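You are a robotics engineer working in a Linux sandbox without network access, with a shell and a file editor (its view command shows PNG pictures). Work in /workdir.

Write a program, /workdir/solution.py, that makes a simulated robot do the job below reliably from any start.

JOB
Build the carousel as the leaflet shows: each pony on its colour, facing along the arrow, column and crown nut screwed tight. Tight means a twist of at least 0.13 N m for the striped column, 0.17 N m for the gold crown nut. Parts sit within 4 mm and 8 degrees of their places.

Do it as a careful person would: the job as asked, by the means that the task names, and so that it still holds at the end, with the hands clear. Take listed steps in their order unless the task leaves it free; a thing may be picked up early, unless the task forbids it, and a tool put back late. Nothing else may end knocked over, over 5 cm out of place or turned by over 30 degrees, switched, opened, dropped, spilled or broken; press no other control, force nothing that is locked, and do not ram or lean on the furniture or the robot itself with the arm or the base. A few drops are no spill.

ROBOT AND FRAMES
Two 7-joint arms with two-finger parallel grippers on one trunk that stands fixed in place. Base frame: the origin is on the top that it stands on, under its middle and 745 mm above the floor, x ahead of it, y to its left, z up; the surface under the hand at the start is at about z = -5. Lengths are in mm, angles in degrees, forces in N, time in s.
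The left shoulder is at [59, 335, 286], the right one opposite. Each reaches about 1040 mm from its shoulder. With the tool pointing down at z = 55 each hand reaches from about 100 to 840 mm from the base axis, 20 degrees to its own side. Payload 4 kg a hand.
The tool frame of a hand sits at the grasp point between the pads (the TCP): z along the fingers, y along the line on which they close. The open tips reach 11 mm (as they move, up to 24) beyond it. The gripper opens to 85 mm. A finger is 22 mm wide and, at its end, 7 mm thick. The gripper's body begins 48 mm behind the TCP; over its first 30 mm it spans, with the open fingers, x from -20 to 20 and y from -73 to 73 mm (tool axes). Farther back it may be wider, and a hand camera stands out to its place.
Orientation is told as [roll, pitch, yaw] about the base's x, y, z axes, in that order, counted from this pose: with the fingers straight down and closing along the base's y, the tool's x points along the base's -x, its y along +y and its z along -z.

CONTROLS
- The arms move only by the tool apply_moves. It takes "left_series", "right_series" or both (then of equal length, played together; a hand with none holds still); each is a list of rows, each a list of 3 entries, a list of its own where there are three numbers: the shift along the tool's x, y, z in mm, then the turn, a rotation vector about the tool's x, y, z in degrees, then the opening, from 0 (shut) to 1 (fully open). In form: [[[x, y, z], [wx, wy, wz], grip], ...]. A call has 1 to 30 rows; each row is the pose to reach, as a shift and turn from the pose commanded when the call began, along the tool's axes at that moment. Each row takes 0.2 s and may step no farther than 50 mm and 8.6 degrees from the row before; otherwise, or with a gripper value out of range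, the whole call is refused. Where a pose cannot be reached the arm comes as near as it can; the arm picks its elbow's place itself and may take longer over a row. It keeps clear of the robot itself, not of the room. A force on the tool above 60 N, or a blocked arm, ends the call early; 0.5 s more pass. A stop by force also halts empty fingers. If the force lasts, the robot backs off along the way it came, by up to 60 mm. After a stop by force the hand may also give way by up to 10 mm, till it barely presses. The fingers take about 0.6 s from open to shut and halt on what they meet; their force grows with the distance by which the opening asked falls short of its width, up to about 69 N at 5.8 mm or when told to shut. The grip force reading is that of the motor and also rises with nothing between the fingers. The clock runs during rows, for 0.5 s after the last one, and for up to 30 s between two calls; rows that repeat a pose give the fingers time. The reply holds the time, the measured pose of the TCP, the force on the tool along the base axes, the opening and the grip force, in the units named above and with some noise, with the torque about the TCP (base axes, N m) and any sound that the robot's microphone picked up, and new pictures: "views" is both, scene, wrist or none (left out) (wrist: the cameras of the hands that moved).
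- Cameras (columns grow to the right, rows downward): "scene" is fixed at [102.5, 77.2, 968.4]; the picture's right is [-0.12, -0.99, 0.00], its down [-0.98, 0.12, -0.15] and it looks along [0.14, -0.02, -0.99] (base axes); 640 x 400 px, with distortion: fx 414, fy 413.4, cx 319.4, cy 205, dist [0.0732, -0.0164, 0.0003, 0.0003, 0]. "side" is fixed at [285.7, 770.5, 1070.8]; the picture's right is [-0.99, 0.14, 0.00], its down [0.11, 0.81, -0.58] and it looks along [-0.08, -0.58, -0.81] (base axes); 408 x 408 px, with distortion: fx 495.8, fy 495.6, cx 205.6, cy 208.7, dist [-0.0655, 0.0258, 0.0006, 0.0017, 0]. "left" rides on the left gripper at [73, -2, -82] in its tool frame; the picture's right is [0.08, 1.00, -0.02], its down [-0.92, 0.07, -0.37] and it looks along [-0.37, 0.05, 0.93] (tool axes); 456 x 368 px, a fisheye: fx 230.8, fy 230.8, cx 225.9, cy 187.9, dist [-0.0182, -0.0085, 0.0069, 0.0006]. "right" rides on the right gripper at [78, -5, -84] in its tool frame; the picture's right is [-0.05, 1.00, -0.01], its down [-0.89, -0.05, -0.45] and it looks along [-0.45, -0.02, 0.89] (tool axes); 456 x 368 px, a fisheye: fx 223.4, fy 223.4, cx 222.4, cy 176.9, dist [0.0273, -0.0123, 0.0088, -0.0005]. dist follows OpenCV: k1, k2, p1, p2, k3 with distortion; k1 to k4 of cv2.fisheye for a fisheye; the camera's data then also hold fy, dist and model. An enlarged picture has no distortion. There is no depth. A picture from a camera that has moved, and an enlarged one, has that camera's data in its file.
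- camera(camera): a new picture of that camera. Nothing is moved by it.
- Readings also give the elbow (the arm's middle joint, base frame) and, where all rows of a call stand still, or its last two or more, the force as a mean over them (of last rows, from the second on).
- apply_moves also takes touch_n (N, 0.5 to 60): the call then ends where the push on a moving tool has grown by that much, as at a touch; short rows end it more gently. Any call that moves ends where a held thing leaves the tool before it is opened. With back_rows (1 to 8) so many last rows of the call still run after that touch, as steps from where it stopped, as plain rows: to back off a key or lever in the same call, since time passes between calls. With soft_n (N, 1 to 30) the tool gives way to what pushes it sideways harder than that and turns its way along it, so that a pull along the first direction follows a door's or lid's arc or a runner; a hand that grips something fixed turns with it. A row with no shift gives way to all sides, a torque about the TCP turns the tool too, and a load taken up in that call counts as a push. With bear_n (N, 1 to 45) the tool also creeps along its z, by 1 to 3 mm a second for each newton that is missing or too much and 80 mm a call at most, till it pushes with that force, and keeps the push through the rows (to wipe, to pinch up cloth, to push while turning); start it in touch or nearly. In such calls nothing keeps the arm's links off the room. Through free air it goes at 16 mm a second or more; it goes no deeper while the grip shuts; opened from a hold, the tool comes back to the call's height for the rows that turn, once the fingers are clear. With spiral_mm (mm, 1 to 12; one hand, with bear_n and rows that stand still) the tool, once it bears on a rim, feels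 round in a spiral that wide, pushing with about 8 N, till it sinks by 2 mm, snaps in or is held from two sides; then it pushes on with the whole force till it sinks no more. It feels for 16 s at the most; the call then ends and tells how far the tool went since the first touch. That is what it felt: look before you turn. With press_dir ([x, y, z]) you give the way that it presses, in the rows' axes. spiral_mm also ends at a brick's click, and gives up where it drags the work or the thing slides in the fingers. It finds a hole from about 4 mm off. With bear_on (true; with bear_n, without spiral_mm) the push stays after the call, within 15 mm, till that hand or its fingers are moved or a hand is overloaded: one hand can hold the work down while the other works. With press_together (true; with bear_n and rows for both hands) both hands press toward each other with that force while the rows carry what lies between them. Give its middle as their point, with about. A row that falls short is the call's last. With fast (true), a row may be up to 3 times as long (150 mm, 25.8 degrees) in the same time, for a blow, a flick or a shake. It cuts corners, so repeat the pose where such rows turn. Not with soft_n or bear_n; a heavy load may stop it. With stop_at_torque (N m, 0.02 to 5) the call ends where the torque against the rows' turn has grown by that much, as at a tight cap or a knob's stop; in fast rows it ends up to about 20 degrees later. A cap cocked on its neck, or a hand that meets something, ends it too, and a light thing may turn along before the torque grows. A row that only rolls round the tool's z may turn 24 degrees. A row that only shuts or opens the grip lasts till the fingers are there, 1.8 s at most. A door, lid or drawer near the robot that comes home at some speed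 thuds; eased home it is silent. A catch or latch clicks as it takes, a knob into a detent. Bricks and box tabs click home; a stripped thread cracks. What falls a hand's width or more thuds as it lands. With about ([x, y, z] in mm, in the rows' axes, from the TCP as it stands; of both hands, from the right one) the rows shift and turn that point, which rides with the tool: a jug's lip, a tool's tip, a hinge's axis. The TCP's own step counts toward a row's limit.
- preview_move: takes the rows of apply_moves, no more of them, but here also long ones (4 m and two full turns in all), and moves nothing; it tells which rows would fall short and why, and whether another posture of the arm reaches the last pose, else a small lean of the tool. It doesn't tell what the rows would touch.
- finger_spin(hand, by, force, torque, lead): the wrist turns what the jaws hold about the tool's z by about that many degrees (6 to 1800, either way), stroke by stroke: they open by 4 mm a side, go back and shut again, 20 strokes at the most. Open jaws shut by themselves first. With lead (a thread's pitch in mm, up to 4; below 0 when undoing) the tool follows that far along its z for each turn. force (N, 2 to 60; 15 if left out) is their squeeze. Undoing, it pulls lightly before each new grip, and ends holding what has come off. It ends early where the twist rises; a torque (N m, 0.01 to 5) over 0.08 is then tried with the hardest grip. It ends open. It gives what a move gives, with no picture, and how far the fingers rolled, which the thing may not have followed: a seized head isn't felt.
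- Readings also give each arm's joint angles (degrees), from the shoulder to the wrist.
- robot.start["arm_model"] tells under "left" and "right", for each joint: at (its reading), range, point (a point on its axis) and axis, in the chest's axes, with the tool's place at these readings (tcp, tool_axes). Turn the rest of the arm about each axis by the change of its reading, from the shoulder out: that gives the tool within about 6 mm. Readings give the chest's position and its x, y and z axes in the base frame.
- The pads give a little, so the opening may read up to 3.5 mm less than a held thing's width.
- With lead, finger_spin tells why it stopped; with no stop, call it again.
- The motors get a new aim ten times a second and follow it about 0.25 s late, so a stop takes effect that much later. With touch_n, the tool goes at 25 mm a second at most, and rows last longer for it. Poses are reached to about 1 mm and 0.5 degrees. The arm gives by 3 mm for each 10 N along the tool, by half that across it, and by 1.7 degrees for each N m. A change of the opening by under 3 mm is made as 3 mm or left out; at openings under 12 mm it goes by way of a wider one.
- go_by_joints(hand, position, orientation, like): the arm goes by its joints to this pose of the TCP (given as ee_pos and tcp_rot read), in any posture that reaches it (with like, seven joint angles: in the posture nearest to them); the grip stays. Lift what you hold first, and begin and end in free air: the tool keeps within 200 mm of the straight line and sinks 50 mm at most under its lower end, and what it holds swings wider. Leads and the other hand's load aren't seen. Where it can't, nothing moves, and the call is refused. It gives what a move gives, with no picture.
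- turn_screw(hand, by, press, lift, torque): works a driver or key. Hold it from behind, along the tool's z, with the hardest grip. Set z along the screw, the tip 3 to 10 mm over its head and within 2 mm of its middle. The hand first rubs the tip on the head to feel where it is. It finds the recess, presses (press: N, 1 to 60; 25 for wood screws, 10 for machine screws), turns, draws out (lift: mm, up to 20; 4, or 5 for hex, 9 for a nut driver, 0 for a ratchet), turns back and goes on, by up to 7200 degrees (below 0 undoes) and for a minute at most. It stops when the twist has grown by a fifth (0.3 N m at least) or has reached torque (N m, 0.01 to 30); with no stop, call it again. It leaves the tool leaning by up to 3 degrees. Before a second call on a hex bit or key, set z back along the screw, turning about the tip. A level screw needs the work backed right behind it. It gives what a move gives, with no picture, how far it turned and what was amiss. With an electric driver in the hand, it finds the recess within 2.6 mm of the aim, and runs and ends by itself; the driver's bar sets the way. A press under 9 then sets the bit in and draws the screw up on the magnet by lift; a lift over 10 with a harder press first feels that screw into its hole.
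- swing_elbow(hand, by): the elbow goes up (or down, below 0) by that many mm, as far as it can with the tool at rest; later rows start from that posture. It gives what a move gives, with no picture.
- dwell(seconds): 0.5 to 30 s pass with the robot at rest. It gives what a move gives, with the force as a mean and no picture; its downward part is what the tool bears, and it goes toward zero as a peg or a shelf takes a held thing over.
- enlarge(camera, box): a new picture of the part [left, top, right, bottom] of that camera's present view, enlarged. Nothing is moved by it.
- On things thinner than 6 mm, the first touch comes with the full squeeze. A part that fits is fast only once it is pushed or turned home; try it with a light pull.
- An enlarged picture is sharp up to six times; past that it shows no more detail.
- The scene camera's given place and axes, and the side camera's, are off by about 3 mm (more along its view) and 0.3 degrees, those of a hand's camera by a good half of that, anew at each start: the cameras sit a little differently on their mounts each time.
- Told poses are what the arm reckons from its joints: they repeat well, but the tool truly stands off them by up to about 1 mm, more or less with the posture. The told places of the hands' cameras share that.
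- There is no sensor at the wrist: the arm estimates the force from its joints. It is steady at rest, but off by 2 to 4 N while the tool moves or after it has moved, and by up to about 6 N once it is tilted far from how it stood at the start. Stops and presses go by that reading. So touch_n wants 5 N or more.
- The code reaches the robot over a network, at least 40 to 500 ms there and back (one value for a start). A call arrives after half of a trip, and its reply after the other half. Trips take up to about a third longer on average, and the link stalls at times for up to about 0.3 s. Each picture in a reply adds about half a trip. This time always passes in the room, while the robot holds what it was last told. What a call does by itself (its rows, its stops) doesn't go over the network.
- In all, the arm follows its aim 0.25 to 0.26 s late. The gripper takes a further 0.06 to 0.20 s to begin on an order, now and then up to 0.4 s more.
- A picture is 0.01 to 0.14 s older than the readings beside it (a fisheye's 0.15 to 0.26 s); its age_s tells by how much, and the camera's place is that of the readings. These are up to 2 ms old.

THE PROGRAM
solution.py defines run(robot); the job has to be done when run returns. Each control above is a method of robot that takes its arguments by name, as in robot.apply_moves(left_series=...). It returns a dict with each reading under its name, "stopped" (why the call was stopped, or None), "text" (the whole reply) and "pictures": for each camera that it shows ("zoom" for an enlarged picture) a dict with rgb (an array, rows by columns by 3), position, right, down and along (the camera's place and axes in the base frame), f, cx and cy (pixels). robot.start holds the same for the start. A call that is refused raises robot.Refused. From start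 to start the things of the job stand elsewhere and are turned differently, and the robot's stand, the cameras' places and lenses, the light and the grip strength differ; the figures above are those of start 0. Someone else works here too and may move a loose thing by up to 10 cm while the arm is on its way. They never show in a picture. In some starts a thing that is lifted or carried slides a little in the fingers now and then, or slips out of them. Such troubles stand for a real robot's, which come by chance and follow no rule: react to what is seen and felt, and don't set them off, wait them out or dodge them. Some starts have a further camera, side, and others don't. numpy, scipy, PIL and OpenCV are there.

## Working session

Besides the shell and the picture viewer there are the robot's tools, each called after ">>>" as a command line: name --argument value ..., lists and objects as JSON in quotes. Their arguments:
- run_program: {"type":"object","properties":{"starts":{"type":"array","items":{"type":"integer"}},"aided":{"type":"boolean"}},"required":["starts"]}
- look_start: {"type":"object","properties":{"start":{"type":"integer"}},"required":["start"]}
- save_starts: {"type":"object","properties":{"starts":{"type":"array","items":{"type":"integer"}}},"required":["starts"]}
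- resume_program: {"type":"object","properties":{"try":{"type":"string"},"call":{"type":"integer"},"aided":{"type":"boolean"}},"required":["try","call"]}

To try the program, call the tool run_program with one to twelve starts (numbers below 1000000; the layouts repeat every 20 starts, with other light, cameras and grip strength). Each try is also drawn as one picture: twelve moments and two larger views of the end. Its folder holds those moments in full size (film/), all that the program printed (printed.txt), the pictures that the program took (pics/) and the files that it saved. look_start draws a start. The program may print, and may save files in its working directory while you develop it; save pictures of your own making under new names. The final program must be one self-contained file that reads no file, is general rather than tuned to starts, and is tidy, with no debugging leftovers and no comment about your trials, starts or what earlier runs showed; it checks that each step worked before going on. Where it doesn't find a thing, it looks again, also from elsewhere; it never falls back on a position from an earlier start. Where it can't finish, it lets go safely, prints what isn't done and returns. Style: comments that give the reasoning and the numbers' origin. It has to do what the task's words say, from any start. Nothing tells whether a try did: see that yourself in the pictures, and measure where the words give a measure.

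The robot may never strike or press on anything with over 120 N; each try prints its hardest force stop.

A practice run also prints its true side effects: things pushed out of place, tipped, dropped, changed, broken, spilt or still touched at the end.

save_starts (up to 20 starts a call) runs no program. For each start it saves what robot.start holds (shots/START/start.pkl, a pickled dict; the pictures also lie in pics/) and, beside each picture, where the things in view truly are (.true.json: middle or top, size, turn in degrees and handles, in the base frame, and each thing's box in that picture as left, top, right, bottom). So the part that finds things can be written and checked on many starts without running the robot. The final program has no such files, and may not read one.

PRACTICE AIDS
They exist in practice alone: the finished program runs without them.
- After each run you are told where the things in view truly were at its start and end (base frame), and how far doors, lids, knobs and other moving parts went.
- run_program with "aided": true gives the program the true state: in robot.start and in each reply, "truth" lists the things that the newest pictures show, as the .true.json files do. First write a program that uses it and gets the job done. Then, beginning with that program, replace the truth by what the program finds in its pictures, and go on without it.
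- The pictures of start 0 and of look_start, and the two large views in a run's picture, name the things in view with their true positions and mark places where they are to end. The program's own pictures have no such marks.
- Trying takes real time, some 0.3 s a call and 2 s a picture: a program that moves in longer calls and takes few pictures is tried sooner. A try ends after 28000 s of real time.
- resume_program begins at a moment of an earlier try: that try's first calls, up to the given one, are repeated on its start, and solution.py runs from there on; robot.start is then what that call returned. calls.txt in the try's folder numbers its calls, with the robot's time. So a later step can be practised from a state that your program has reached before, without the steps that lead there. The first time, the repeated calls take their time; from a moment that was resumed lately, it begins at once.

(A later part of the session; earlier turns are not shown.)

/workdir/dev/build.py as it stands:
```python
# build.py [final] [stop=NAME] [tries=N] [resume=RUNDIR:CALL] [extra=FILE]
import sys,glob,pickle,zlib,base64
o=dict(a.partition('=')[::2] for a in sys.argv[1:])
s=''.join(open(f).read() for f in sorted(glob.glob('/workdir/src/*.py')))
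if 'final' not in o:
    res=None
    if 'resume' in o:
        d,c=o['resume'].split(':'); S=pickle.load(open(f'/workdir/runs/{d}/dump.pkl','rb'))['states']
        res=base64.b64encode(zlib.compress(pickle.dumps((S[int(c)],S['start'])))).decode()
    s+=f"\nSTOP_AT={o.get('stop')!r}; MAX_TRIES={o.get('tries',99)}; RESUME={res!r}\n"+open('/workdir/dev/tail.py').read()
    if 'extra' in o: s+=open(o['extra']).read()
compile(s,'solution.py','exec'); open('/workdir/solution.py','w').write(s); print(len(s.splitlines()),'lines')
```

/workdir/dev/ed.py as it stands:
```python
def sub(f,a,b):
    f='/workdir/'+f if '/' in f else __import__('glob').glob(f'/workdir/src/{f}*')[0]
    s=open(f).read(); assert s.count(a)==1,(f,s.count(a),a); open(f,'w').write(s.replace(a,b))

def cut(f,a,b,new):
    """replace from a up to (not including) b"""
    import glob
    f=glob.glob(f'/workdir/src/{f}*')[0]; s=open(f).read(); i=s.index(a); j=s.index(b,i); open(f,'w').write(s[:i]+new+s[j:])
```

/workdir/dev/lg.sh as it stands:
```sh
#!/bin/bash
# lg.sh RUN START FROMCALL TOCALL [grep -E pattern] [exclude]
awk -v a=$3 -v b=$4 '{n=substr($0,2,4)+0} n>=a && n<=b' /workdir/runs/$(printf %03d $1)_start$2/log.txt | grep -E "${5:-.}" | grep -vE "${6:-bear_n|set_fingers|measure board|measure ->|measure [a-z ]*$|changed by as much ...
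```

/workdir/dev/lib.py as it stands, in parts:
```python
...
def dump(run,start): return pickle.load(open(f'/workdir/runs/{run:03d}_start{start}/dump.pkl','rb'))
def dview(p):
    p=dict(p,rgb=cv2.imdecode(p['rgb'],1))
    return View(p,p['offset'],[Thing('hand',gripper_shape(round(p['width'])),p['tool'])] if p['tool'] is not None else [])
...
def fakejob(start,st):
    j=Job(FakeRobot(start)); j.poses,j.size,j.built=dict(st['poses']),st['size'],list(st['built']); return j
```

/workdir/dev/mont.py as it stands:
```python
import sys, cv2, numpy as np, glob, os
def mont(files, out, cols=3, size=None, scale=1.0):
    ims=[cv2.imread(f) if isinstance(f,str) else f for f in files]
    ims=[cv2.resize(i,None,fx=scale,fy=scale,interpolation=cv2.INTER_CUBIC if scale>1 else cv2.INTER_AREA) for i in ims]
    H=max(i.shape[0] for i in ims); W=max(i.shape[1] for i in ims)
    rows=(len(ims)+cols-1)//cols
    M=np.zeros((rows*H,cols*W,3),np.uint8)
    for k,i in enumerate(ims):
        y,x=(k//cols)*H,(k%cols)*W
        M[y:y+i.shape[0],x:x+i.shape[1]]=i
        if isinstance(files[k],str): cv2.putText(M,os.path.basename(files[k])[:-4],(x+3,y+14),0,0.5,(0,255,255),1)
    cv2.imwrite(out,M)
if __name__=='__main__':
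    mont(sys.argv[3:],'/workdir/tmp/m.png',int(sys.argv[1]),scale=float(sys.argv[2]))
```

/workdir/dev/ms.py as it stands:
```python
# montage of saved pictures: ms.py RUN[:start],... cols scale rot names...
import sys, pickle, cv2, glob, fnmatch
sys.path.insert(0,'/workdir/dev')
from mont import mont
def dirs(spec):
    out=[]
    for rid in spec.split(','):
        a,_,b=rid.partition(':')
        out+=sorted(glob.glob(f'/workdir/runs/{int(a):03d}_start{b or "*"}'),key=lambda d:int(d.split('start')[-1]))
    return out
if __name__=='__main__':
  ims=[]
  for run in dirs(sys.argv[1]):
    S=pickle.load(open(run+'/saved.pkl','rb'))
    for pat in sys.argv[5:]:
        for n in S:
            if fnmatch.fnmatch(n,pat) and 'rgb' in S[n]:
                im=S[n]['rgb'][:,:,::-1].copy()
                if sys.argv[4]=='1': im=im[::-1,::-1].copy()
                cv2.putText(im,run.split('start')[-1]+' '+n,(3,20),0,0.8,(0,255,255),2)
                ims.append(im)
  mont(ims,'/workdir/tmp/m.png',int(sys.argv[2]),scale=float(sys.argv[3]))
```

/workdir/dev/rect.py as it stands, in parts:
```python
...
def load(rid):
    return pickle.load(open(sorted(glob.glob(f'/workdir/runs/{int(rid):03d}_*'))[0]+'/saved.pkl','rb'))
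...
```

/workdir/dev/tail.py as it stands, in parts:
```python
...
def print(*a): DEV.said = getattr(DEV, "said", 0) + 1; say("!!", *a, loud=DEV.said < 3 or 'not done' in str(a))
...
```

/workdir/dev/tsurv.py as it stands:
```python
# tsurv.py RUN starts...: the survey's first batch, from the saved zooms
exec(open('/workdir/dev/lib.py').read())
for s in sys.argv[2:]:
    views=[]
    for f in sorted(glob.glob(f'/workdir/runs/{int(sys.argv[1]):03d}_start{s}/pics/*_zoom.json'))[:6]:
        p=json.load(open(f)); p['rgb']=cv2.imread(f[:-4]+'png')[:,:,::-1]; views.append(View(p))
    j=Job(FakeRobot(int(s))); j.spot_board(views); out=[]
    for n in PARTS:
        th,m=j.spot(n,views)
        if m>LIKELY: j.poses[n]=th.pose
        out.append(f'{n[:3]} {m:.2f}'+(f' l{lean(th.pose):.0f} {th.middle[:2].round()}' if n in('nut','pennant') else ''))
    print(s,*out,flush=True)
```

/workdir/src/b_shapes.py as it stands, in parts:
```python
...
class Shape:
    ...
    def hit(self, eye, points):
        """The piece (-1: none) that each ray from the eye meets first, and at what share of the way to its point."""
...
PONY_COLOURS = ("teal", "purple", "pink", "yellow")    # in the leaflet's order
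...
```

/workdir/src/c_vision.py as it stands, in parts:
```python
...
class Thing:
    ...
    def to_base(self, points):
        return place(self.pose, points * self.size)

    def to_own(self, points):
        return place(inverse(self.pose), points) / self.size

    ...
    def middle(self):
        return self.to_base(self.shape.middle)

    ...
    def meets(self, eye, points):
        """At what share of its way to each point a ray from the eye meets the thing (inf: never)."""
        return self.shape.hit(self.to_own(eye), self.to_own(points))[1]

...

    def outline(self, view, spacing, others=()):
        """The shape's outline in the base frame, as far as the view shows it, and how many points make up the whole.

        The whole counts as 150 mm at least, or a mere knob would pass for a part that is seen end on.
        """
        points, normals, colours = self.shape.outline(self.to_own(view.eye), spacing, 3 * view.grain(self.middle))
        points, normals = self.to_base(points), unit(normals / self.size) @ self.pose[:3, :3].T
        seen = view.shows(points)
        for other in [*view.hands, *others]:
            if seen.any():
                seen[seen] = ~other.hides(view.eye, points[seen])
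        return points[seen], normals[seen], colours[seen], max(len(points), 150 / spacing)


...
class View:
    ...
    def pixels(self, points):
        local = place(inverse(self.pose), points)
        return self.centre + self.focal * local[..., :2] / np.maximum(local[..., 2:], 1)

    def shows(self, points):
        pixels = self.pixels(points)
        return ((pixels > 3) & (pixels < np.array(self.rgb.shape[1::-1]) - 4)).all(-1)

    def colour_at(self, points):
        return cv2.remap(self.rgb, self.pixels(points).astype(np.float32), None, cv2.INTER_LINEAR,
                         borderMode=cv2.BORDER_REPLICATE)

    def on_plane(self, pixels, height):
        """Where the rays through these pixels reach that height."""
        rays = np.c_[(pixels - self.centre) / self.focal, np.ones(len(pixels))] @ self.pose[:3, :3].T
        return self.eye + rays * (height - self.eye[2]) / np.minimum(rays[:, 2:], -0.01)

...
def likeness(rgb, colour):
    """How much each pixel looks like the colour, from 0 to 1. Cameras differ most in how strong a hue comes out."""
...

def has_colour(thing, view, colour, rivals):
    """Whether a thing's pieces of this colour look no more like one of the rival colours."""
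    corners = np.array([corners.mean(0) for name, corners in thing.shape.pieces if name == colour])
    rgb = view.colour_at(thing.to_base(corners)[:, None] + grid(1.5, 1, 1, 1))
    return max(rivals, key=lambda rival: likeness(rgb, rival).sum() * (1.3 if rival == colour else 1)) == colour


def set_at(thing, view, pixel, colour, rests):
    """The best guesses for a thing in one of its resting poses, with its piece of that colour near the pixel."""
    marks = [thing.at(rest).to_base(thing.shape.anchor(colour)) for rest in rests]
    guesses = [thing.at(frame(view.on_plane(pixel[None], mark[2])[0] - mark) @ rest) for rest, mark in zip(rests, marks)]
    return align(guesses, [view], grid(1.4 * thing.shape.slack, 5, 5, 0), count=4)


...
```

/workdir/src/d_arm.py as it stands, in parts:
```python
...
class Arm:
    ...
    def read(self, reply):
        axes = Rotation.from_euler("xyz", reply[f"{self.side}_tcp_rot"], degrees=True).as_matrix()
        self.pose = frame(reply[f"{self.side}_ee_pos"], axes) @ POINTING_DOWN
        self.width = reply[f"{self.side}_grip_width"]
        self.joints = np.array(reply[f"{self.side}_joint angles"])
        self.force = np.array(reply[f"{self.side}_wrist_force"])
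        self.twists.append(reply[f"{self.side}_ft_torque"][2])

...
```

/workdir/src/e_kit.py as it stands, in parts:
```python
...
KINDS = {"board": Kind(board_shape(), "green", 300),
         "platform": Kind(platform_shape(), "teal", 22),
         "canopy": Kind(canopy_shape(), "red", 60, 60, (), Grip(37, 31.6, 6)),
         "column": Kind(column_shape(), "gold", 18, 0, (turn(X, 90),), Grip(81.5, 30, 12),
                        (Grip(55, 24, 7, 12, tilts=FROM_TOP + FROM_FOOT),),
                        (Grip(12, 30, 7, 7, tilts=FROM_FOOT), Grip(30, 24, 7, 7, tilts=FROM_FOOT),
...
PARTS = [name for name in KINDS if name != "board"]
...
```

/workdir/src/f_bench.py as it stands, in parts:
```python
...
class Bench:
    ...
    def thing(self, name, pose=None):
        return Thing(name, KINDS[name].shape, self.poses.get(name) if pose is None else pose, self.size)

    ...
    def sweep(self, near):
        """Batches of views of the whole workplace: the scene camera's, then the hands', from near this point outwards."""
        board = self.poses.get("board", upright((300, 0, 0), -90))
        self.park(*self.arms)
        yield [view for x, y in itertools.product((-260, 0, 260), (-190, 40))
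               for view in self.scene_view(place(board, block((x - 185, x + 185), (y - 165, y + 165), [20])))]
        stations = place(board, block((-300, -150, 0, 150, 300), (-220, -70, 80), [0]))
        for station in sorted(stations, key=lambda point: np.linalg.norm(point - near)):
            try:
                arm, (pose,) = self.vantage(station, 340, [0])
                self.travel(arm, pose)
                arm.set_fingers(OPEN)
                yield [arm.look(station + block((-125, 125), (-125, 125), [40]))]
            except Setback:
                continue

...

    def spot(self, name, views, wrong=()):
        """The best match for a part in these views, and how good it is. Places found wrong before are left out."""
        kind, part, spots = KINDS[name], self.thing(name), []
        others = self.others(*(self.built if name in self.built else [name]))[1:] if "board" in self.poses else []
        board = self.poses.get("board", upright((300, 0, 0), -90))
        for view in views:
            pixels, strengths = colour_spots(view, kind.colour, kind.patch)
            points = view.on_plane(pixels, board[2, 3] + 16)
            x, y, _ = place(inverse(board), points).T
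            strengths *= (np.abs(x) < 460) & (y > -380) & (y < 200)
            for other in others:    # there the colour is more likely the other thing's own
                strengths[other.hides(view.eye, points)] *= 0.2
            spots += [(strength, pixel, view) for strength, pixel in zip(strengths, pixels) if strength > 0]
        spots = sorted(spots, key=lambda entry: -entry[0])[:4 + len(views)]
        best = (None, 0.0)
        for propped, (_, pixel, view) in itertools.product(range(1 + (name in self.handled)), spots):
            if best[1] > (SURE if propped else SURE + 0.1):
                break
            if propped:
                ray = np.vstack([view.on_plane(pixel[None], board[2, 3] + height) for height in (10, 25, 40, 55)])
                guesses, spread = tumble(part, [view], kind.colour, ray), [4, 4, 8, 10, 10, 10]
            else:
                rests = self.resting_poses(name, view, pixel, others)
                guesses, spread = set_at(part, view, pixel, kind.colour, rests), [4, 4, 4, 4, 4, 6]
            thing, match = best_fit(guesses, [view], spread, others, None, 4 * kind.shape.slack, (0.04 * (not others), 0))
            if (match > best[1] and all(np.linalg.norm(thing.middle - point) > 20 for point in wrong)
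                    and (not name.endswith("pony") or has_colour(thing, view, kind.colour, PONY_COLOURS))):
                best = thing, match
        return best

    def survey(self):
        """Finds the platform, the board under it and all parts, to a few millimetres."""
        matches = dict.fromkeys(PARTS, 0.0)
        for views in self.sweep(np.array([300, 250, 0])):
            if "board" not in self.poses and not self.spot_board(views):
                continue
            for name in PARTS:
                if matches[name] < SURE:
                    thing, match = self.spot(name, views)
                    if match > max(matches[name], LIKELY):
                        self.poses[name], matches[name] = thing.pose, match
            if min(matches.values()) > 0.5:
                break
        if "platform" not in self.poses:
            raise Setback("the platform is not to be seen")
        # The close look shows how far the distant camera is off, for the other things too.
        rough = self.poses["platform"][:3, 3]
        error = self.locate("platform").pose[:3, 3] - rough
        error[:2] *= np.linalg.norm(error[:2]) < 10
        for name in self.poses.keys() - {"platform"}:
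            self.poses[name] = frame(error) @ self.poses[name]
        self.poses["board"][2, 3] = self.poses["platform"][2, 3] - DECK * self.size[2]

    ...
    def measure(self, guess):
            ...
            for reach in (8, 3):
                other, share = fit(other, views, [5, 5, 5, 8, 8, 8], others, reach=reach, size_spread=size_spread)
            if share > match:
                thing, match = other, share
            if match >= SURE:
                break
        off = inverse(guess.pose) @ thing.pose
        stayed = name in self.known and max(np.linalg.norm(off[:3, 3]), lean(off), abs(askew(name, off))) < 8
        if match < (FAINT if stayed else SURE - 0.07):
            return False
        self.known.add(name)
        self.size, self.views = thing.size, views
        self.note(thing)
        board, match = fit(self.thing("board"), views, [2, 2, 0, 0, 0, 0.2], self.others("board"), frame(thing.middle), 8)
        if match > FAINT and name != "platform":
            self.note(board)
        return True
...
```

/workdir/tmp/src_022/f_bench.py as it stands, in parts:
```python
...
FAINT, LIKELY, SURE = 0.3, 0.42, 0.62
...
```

```bash
cd /workdir && cat > tmp/e1.py <<'EOF'
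import sys; sys.path.insert(0,'dev')
from ed import *
cut('c_','def has_colour','def set_at','')
sub('c_','''    def outline(self, view, spacing, others=()):''','''    def tint(self, view, colour, others):
        """A sample of the pixels in which the view shows the thing's pieces of that colour."""
        box = view.pixels(self.to_base(self.shape.corners)).clip(0, view.rgb.shape[1::-1])
        behind = view.on_plane(np.random.default_rng(0).uniform(box.min(0), box.max(0), (1500, 2)), -50)
        pieces, shares = self.shape.hit(self.to_own(view.eye), self.to_own(behind))
        seen = self.shape.colours[pieces] == colour
        for other in [*view.hands, *others]:
            seen &= other.meets(view.eye, behind) > shares
        return view.colour_at(behind[None])[0, seen]

    def outline(self, view, spacing, others=()):''')
sub('f_','''    def spot(self, name, views, wrong=()):''','''    def mistaken(self, thing, view):
        """Whether what was taken for a pony has another pony's coat.

        A colour cast can make pink look purple, but in its ratio of red to blue the board's green stays between them.
        """
        if not thing.name.endswith("pony"):
            return False
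        colour, others = KINDS[thing.name].colour, self.others(thing.name, "board")
        coat, green = thing.tint(view, colour, others), self.thing("board").tint(view, "green", others + [thing])
        if len(coat) < 30:
            return False
        seen = max(PONY_COLOURS, key=lambda rival: likeness(coat, rival).sum() * (1.3 if rival == colour else 1))
        if seen in ("pink", "purple") and len(green) > 100:
            coat, green = (np.median((rgb[:, 0] + 10) / (rgb[:, 2] + 10)) for rgb in (coat, green))
            seen = "pink" if coat > green else "purple"
        return seen != colour

    def spot(self, name, views, wrong=()):''')
sub('f_','''                    and (not name.endswith("pony") or has_colour(thing, view, kind.colour, PONY_COLOURS))):''',
'''                    and not self.mistaken(thing, view)):''')
sub('f_','''        if match < (FAINT if stayed else SURE - 0.07):''','''        if match < (FAINT if stayed else SURE - 0.07) or all(self.mistaken(thing, view) for view in views):''')
sub('f_','''itertools.product((-260, 0, 260), (-190, 40))''','''itertools.product((-260, 0, 260), (-180, 80))''')
sub('f_','''(y - 165, y + 165)''','''(y - 180, y + 180)''')
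sub('f_','''            for name in PARTS:
                if matches[name] < SURE:''','''            for name in PARTS * min(2, len(views)):    # those found first no longer pass for the others
                if matches[name] < SURE:''')
EOF
python3 tmp/e1.py; cat > dev/tcol.py <<'EOF'
exec(open('/workdir/dev/lib.py').read())
import collections
C=collections.Counter()
for d in sorted(glob.glob('/workdir/runs/02[12]_start*/dump.pkl')+glob.glob('/workdir/runs/017_start*/dump.pkl'))[int(sys.argv[1])::2]:
    D=pickle.load(open(d,'rb'))['views']; s=int(d.split('/')[-2].split('start')[1]); log=open(d[:-8]+'log.txt').read().splitlines()
    for line in log:
        w=line[14:].split()
        if len(w)>4 and w[0].startswith('fit#') and w[1]=='measure' and w[3]=='pony' and float(w[4][2:])>0.5:
            c=int(line[1:5]); nm=w[2]+' pony'
            nxt=next((p['state'] for k,p in D.items() if k>c),None)
            if nxt is None or nm not in nxt['poses'] or (d,c) in C: continue
            C[d,c]=0
            j=fakejob(s,nxt); th=j.thing(nm)
            for k in [k for k in D if k<=c][-2:]:
                v=dview(D[k])
                if not v.shows(th.middle[None])[0]: continue
                others=j.others(nm,'board'); coat,green=th.tint(v,w[2],others),j.thing('board').tint(v,'green',others+[th])
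                C[w[2],'n']+=1; C[w[2],'nocoat']+=len(coat)<30; C[w[2],'nogreen']+=len(green)<=100
                if j.mistaken(th,v): print('REJECT',d,k,nm,len(coat),len(green),np.median(coat,0),np.median(green,0))
                if w[2] in('pink','purple') and len(coat)>=30 and len(green)>100:
                    r=np.log(np.divide(*[np.median((x[:,0]+10)/(x[:,2]+10)) for x in (coat,green)]))
                    if abs(r)<0.09: print('close',d,k,nm,round(r,2),len(coat),len(green))
                for o in PONY_COLOURS:
                    if o!=w[2]:
                        j2=fakejob(s,nxt); del j2.poses[nm]
                        if not j2.mistaken(j2.thing(o+' pony',th.pose),v): C[w[2],'passes',o]+=1
print({k:v for k,v in C.items() if v})
EOF
timeout 560 python3 dev/tcol.py 0 & timeout 560 python3 dev/tcol.py 1; wait
```

```text
close /workdir/runs/017_start18/dump.pkl 256 purple pony -0.07 457 1002
close /workdir/runs/017_start18/dump.pkl 283 purple pony -0.03 404 450
close /workdir/runs/017_start18/dump.pkl 286 purple pony -0.0 428 351
close /workdir/runs/017_start5/dump.pkl 414 purple pony -0.07 440 413
close /workdir/runs/017_start5/dump.pkl 417 purple pony -0.08 381 514
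close /workdir/runs/017_start8/dump.pkl 401 purple pony -0.09 349 504
close /workdir/runs/017_start8/dump.pkl 404 purple pony -0.06 484 253
close /workdir/runs/021_start20/dump.pkl 379 purple pony -0.06 335 562
close /workdir/runs/021_start20/dump.pkl 382 purple pony -0.07 469 697
close /workdir/runs/021_start27/dump.pkl 344 purple pony -0.05 348 586
close /workdir/runs/021_start27/dump.pkl 347 purple pony -0.06 462 687
close /workdir/runs/021_start37/dump.pkl 464 purple pony -0.07 370 477
close /workdir/runs/021_start37/dump.pkl 467 purple pony -0.07 410 306
close /workdir/runs/021_start39/dump.pkl 627 purple pony -0.03 400 363
close /workdir/runs/021_start39/dump.pkl 630 purple pony -0.07 413 446
close /workdir/runs/022_start41/dump.pkl 340 purple pony -0.06 440 343
close /workdir/runs/022_start45/dump.pkl 630 purple pony -0.07 407 375
close /workdir/runs/022_start45/dump.pkl 633 purple pony -0.07 361 478
{('teal', 'n'): 93, ('purple', 'n'): 75, ('pink', 'n'): 72, ('yellow', 'n'): 79}
close /workdir/runs/017_start1/dump.pkl 318 purple pony -0.05 350 474
close /workdir/runs/017_start1/dump.pkl 321 purple pony -0.05 514 269
REJECT /workdir/runs/017_start4/dump.pkl 496 purple pony 345 1000 [135.11  81.68  80.73] [76.33 85.92 56.66]
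REJECT /workdir/runs/017_start4/dump.pkl 499 purple pony 164 1059 [161.7  103.84 103.69] [ 96.25 110.7   74.02]
REJECT /workdir/runs/017_start4/dump.pkl 508 purple pony 349 746 [116.29  67.79  67.96] [71.55 80.3  52.71]
REJECT /workdir/runs/017_start4/dump.pkl 511 purple pony 312 872 [122.85  72.39  72.58] [83.79 96.06 63.84]
REJECT /workdir/runs/017_start4/dump.pkl 520 purple pony 347 989 [130.4   78.93  77.96] [73.12 82.74 54.77]
REJECT /workdir/runs/017_start4/dump.pkl 523 purple pony 165 1058 [149.73  96.55  94.79] [ 90.35 104.01  69.65]
REJECT /workdir/runs/017_start4/dump.pkl 532 purple pony 345 988 [122.66  73.62  73.2 ] [69.   77.77 51.13]
REJECT /workdir/runs/017_start4/dump.pkl 535 purple pony 164 1063 [146.59  96.06  95.71] [ 89.18 102.89  68.83]
REJECT /workdir/runs/017_start4/dump.pkl 544 purple pony 400 907 [132.56  80.46  82.02] [83.06 95.38 63.86]
REJECT /workdir/runs/017_start4/dump.pkl 547 purple pony 356 1114 [130.54  81.07  78.67] [86.3  99.94 66.29]
REJECT /workdir/runs/017_start4/dump.pkl 556 purple pony 344 991 [124.65  75.27  74.01] [70.41 79.29 52.4 ]
REJECT /workdir/runs/017_start4/dump.pkl 559 purple pony 162 1058 [148.95  96.06  94.64] [ 89.69 103.54  69.09]
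close /workdir/runs/021_start1/dump.pkl 269 purple pony -0.06 356 526
close /workdir/runs/021_start1/dump.pkl 272 purple pony -0.05 503 292
close /workdir/runs/021_start32/dump.pkl 407 purple pony -0.08 448 853
close /workdir/runs/022_start42/dump.pkl 570 purple pony -0.07 452 368
close /workdir/runs/022_start46/dump.pkl 516 purple pony -0.08 428 332
close /workdir/runs/022_start48/dump.pkl 577 pink pony 0.08 254 773
{('teal', 'n'): 126, ('purple', 'n'): 98, ('purple', 'nogreen'): 1, ('pink', 'n'): 68, ('yellow', 'n'): 56, ('purple', 'passes', 'pink'): 12}
```

```bash
cd /workdir && sed -i 's/for n in PARTS:/M={}\n    for n in PARTS*2:\n        if M.get(n,0)>SURE: continue/; s/if m>LIKELY: j.poses\[n\]=th.pose/if m>max(LIKELY,M.get(n,0)): j.poses[n]=th.pose; M[n]=m/' dev/tsurv.py; python3 dev/tsurv.py 23 54 55 & python3 dev/tsurv.py 23 58 59; wait
```

```text
54 pla 0.85 can 0.12 col 0.25 tea 0.80 pur 0.76 pin 0.78 yel 0.74 nut 0.79 l90 [164. -95.] pen 0.79 l86 [427. 284.] can 0.12 col 0.79
58 pla 0.90 can 0.71 col 0.66 tea 0.70 pur 0.73 pin 0.23 yel 0.70 nut 0.58 l90 [  42. -100.] pen 0.73 l88 [256. 230.] pin 0.23 nut 0.58 l90 [  42. -100.]
59 pla 0.87 can 0.70 col 0.52 tea 0.60 pur 0.67 pin 0.16 yel 0.47 nut 0.54 l115 [66. 32.] pen 0.74 l89 [331. 244.] col 0.52 tea 0.60 pin 0.16 yel 0.37 nut 0.54 l115 [66. 32.]
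55 pla 0.88 can 0.53 col 0.65 tea 0.60 pur 0.53 pin 0.38 yel 0.61 nut 0.65 l115 [  83. -107.] pen 0.81 l87 [442. 243.] can 0.53 tea 0.60 pur 0.53 pin 0.38 yel 0.61
```

```bash
cd /workdir && python3 - <<'EOF'
import sys; sys.path.insert(0,'dev')
from ed import *
sub('f_','"pink" if coat > green else','"pink" if coat > 1.04 * green else')
EOF
python3 dev/build.py; cp -r src tmp/src_025
```

```text
1895 lines
```

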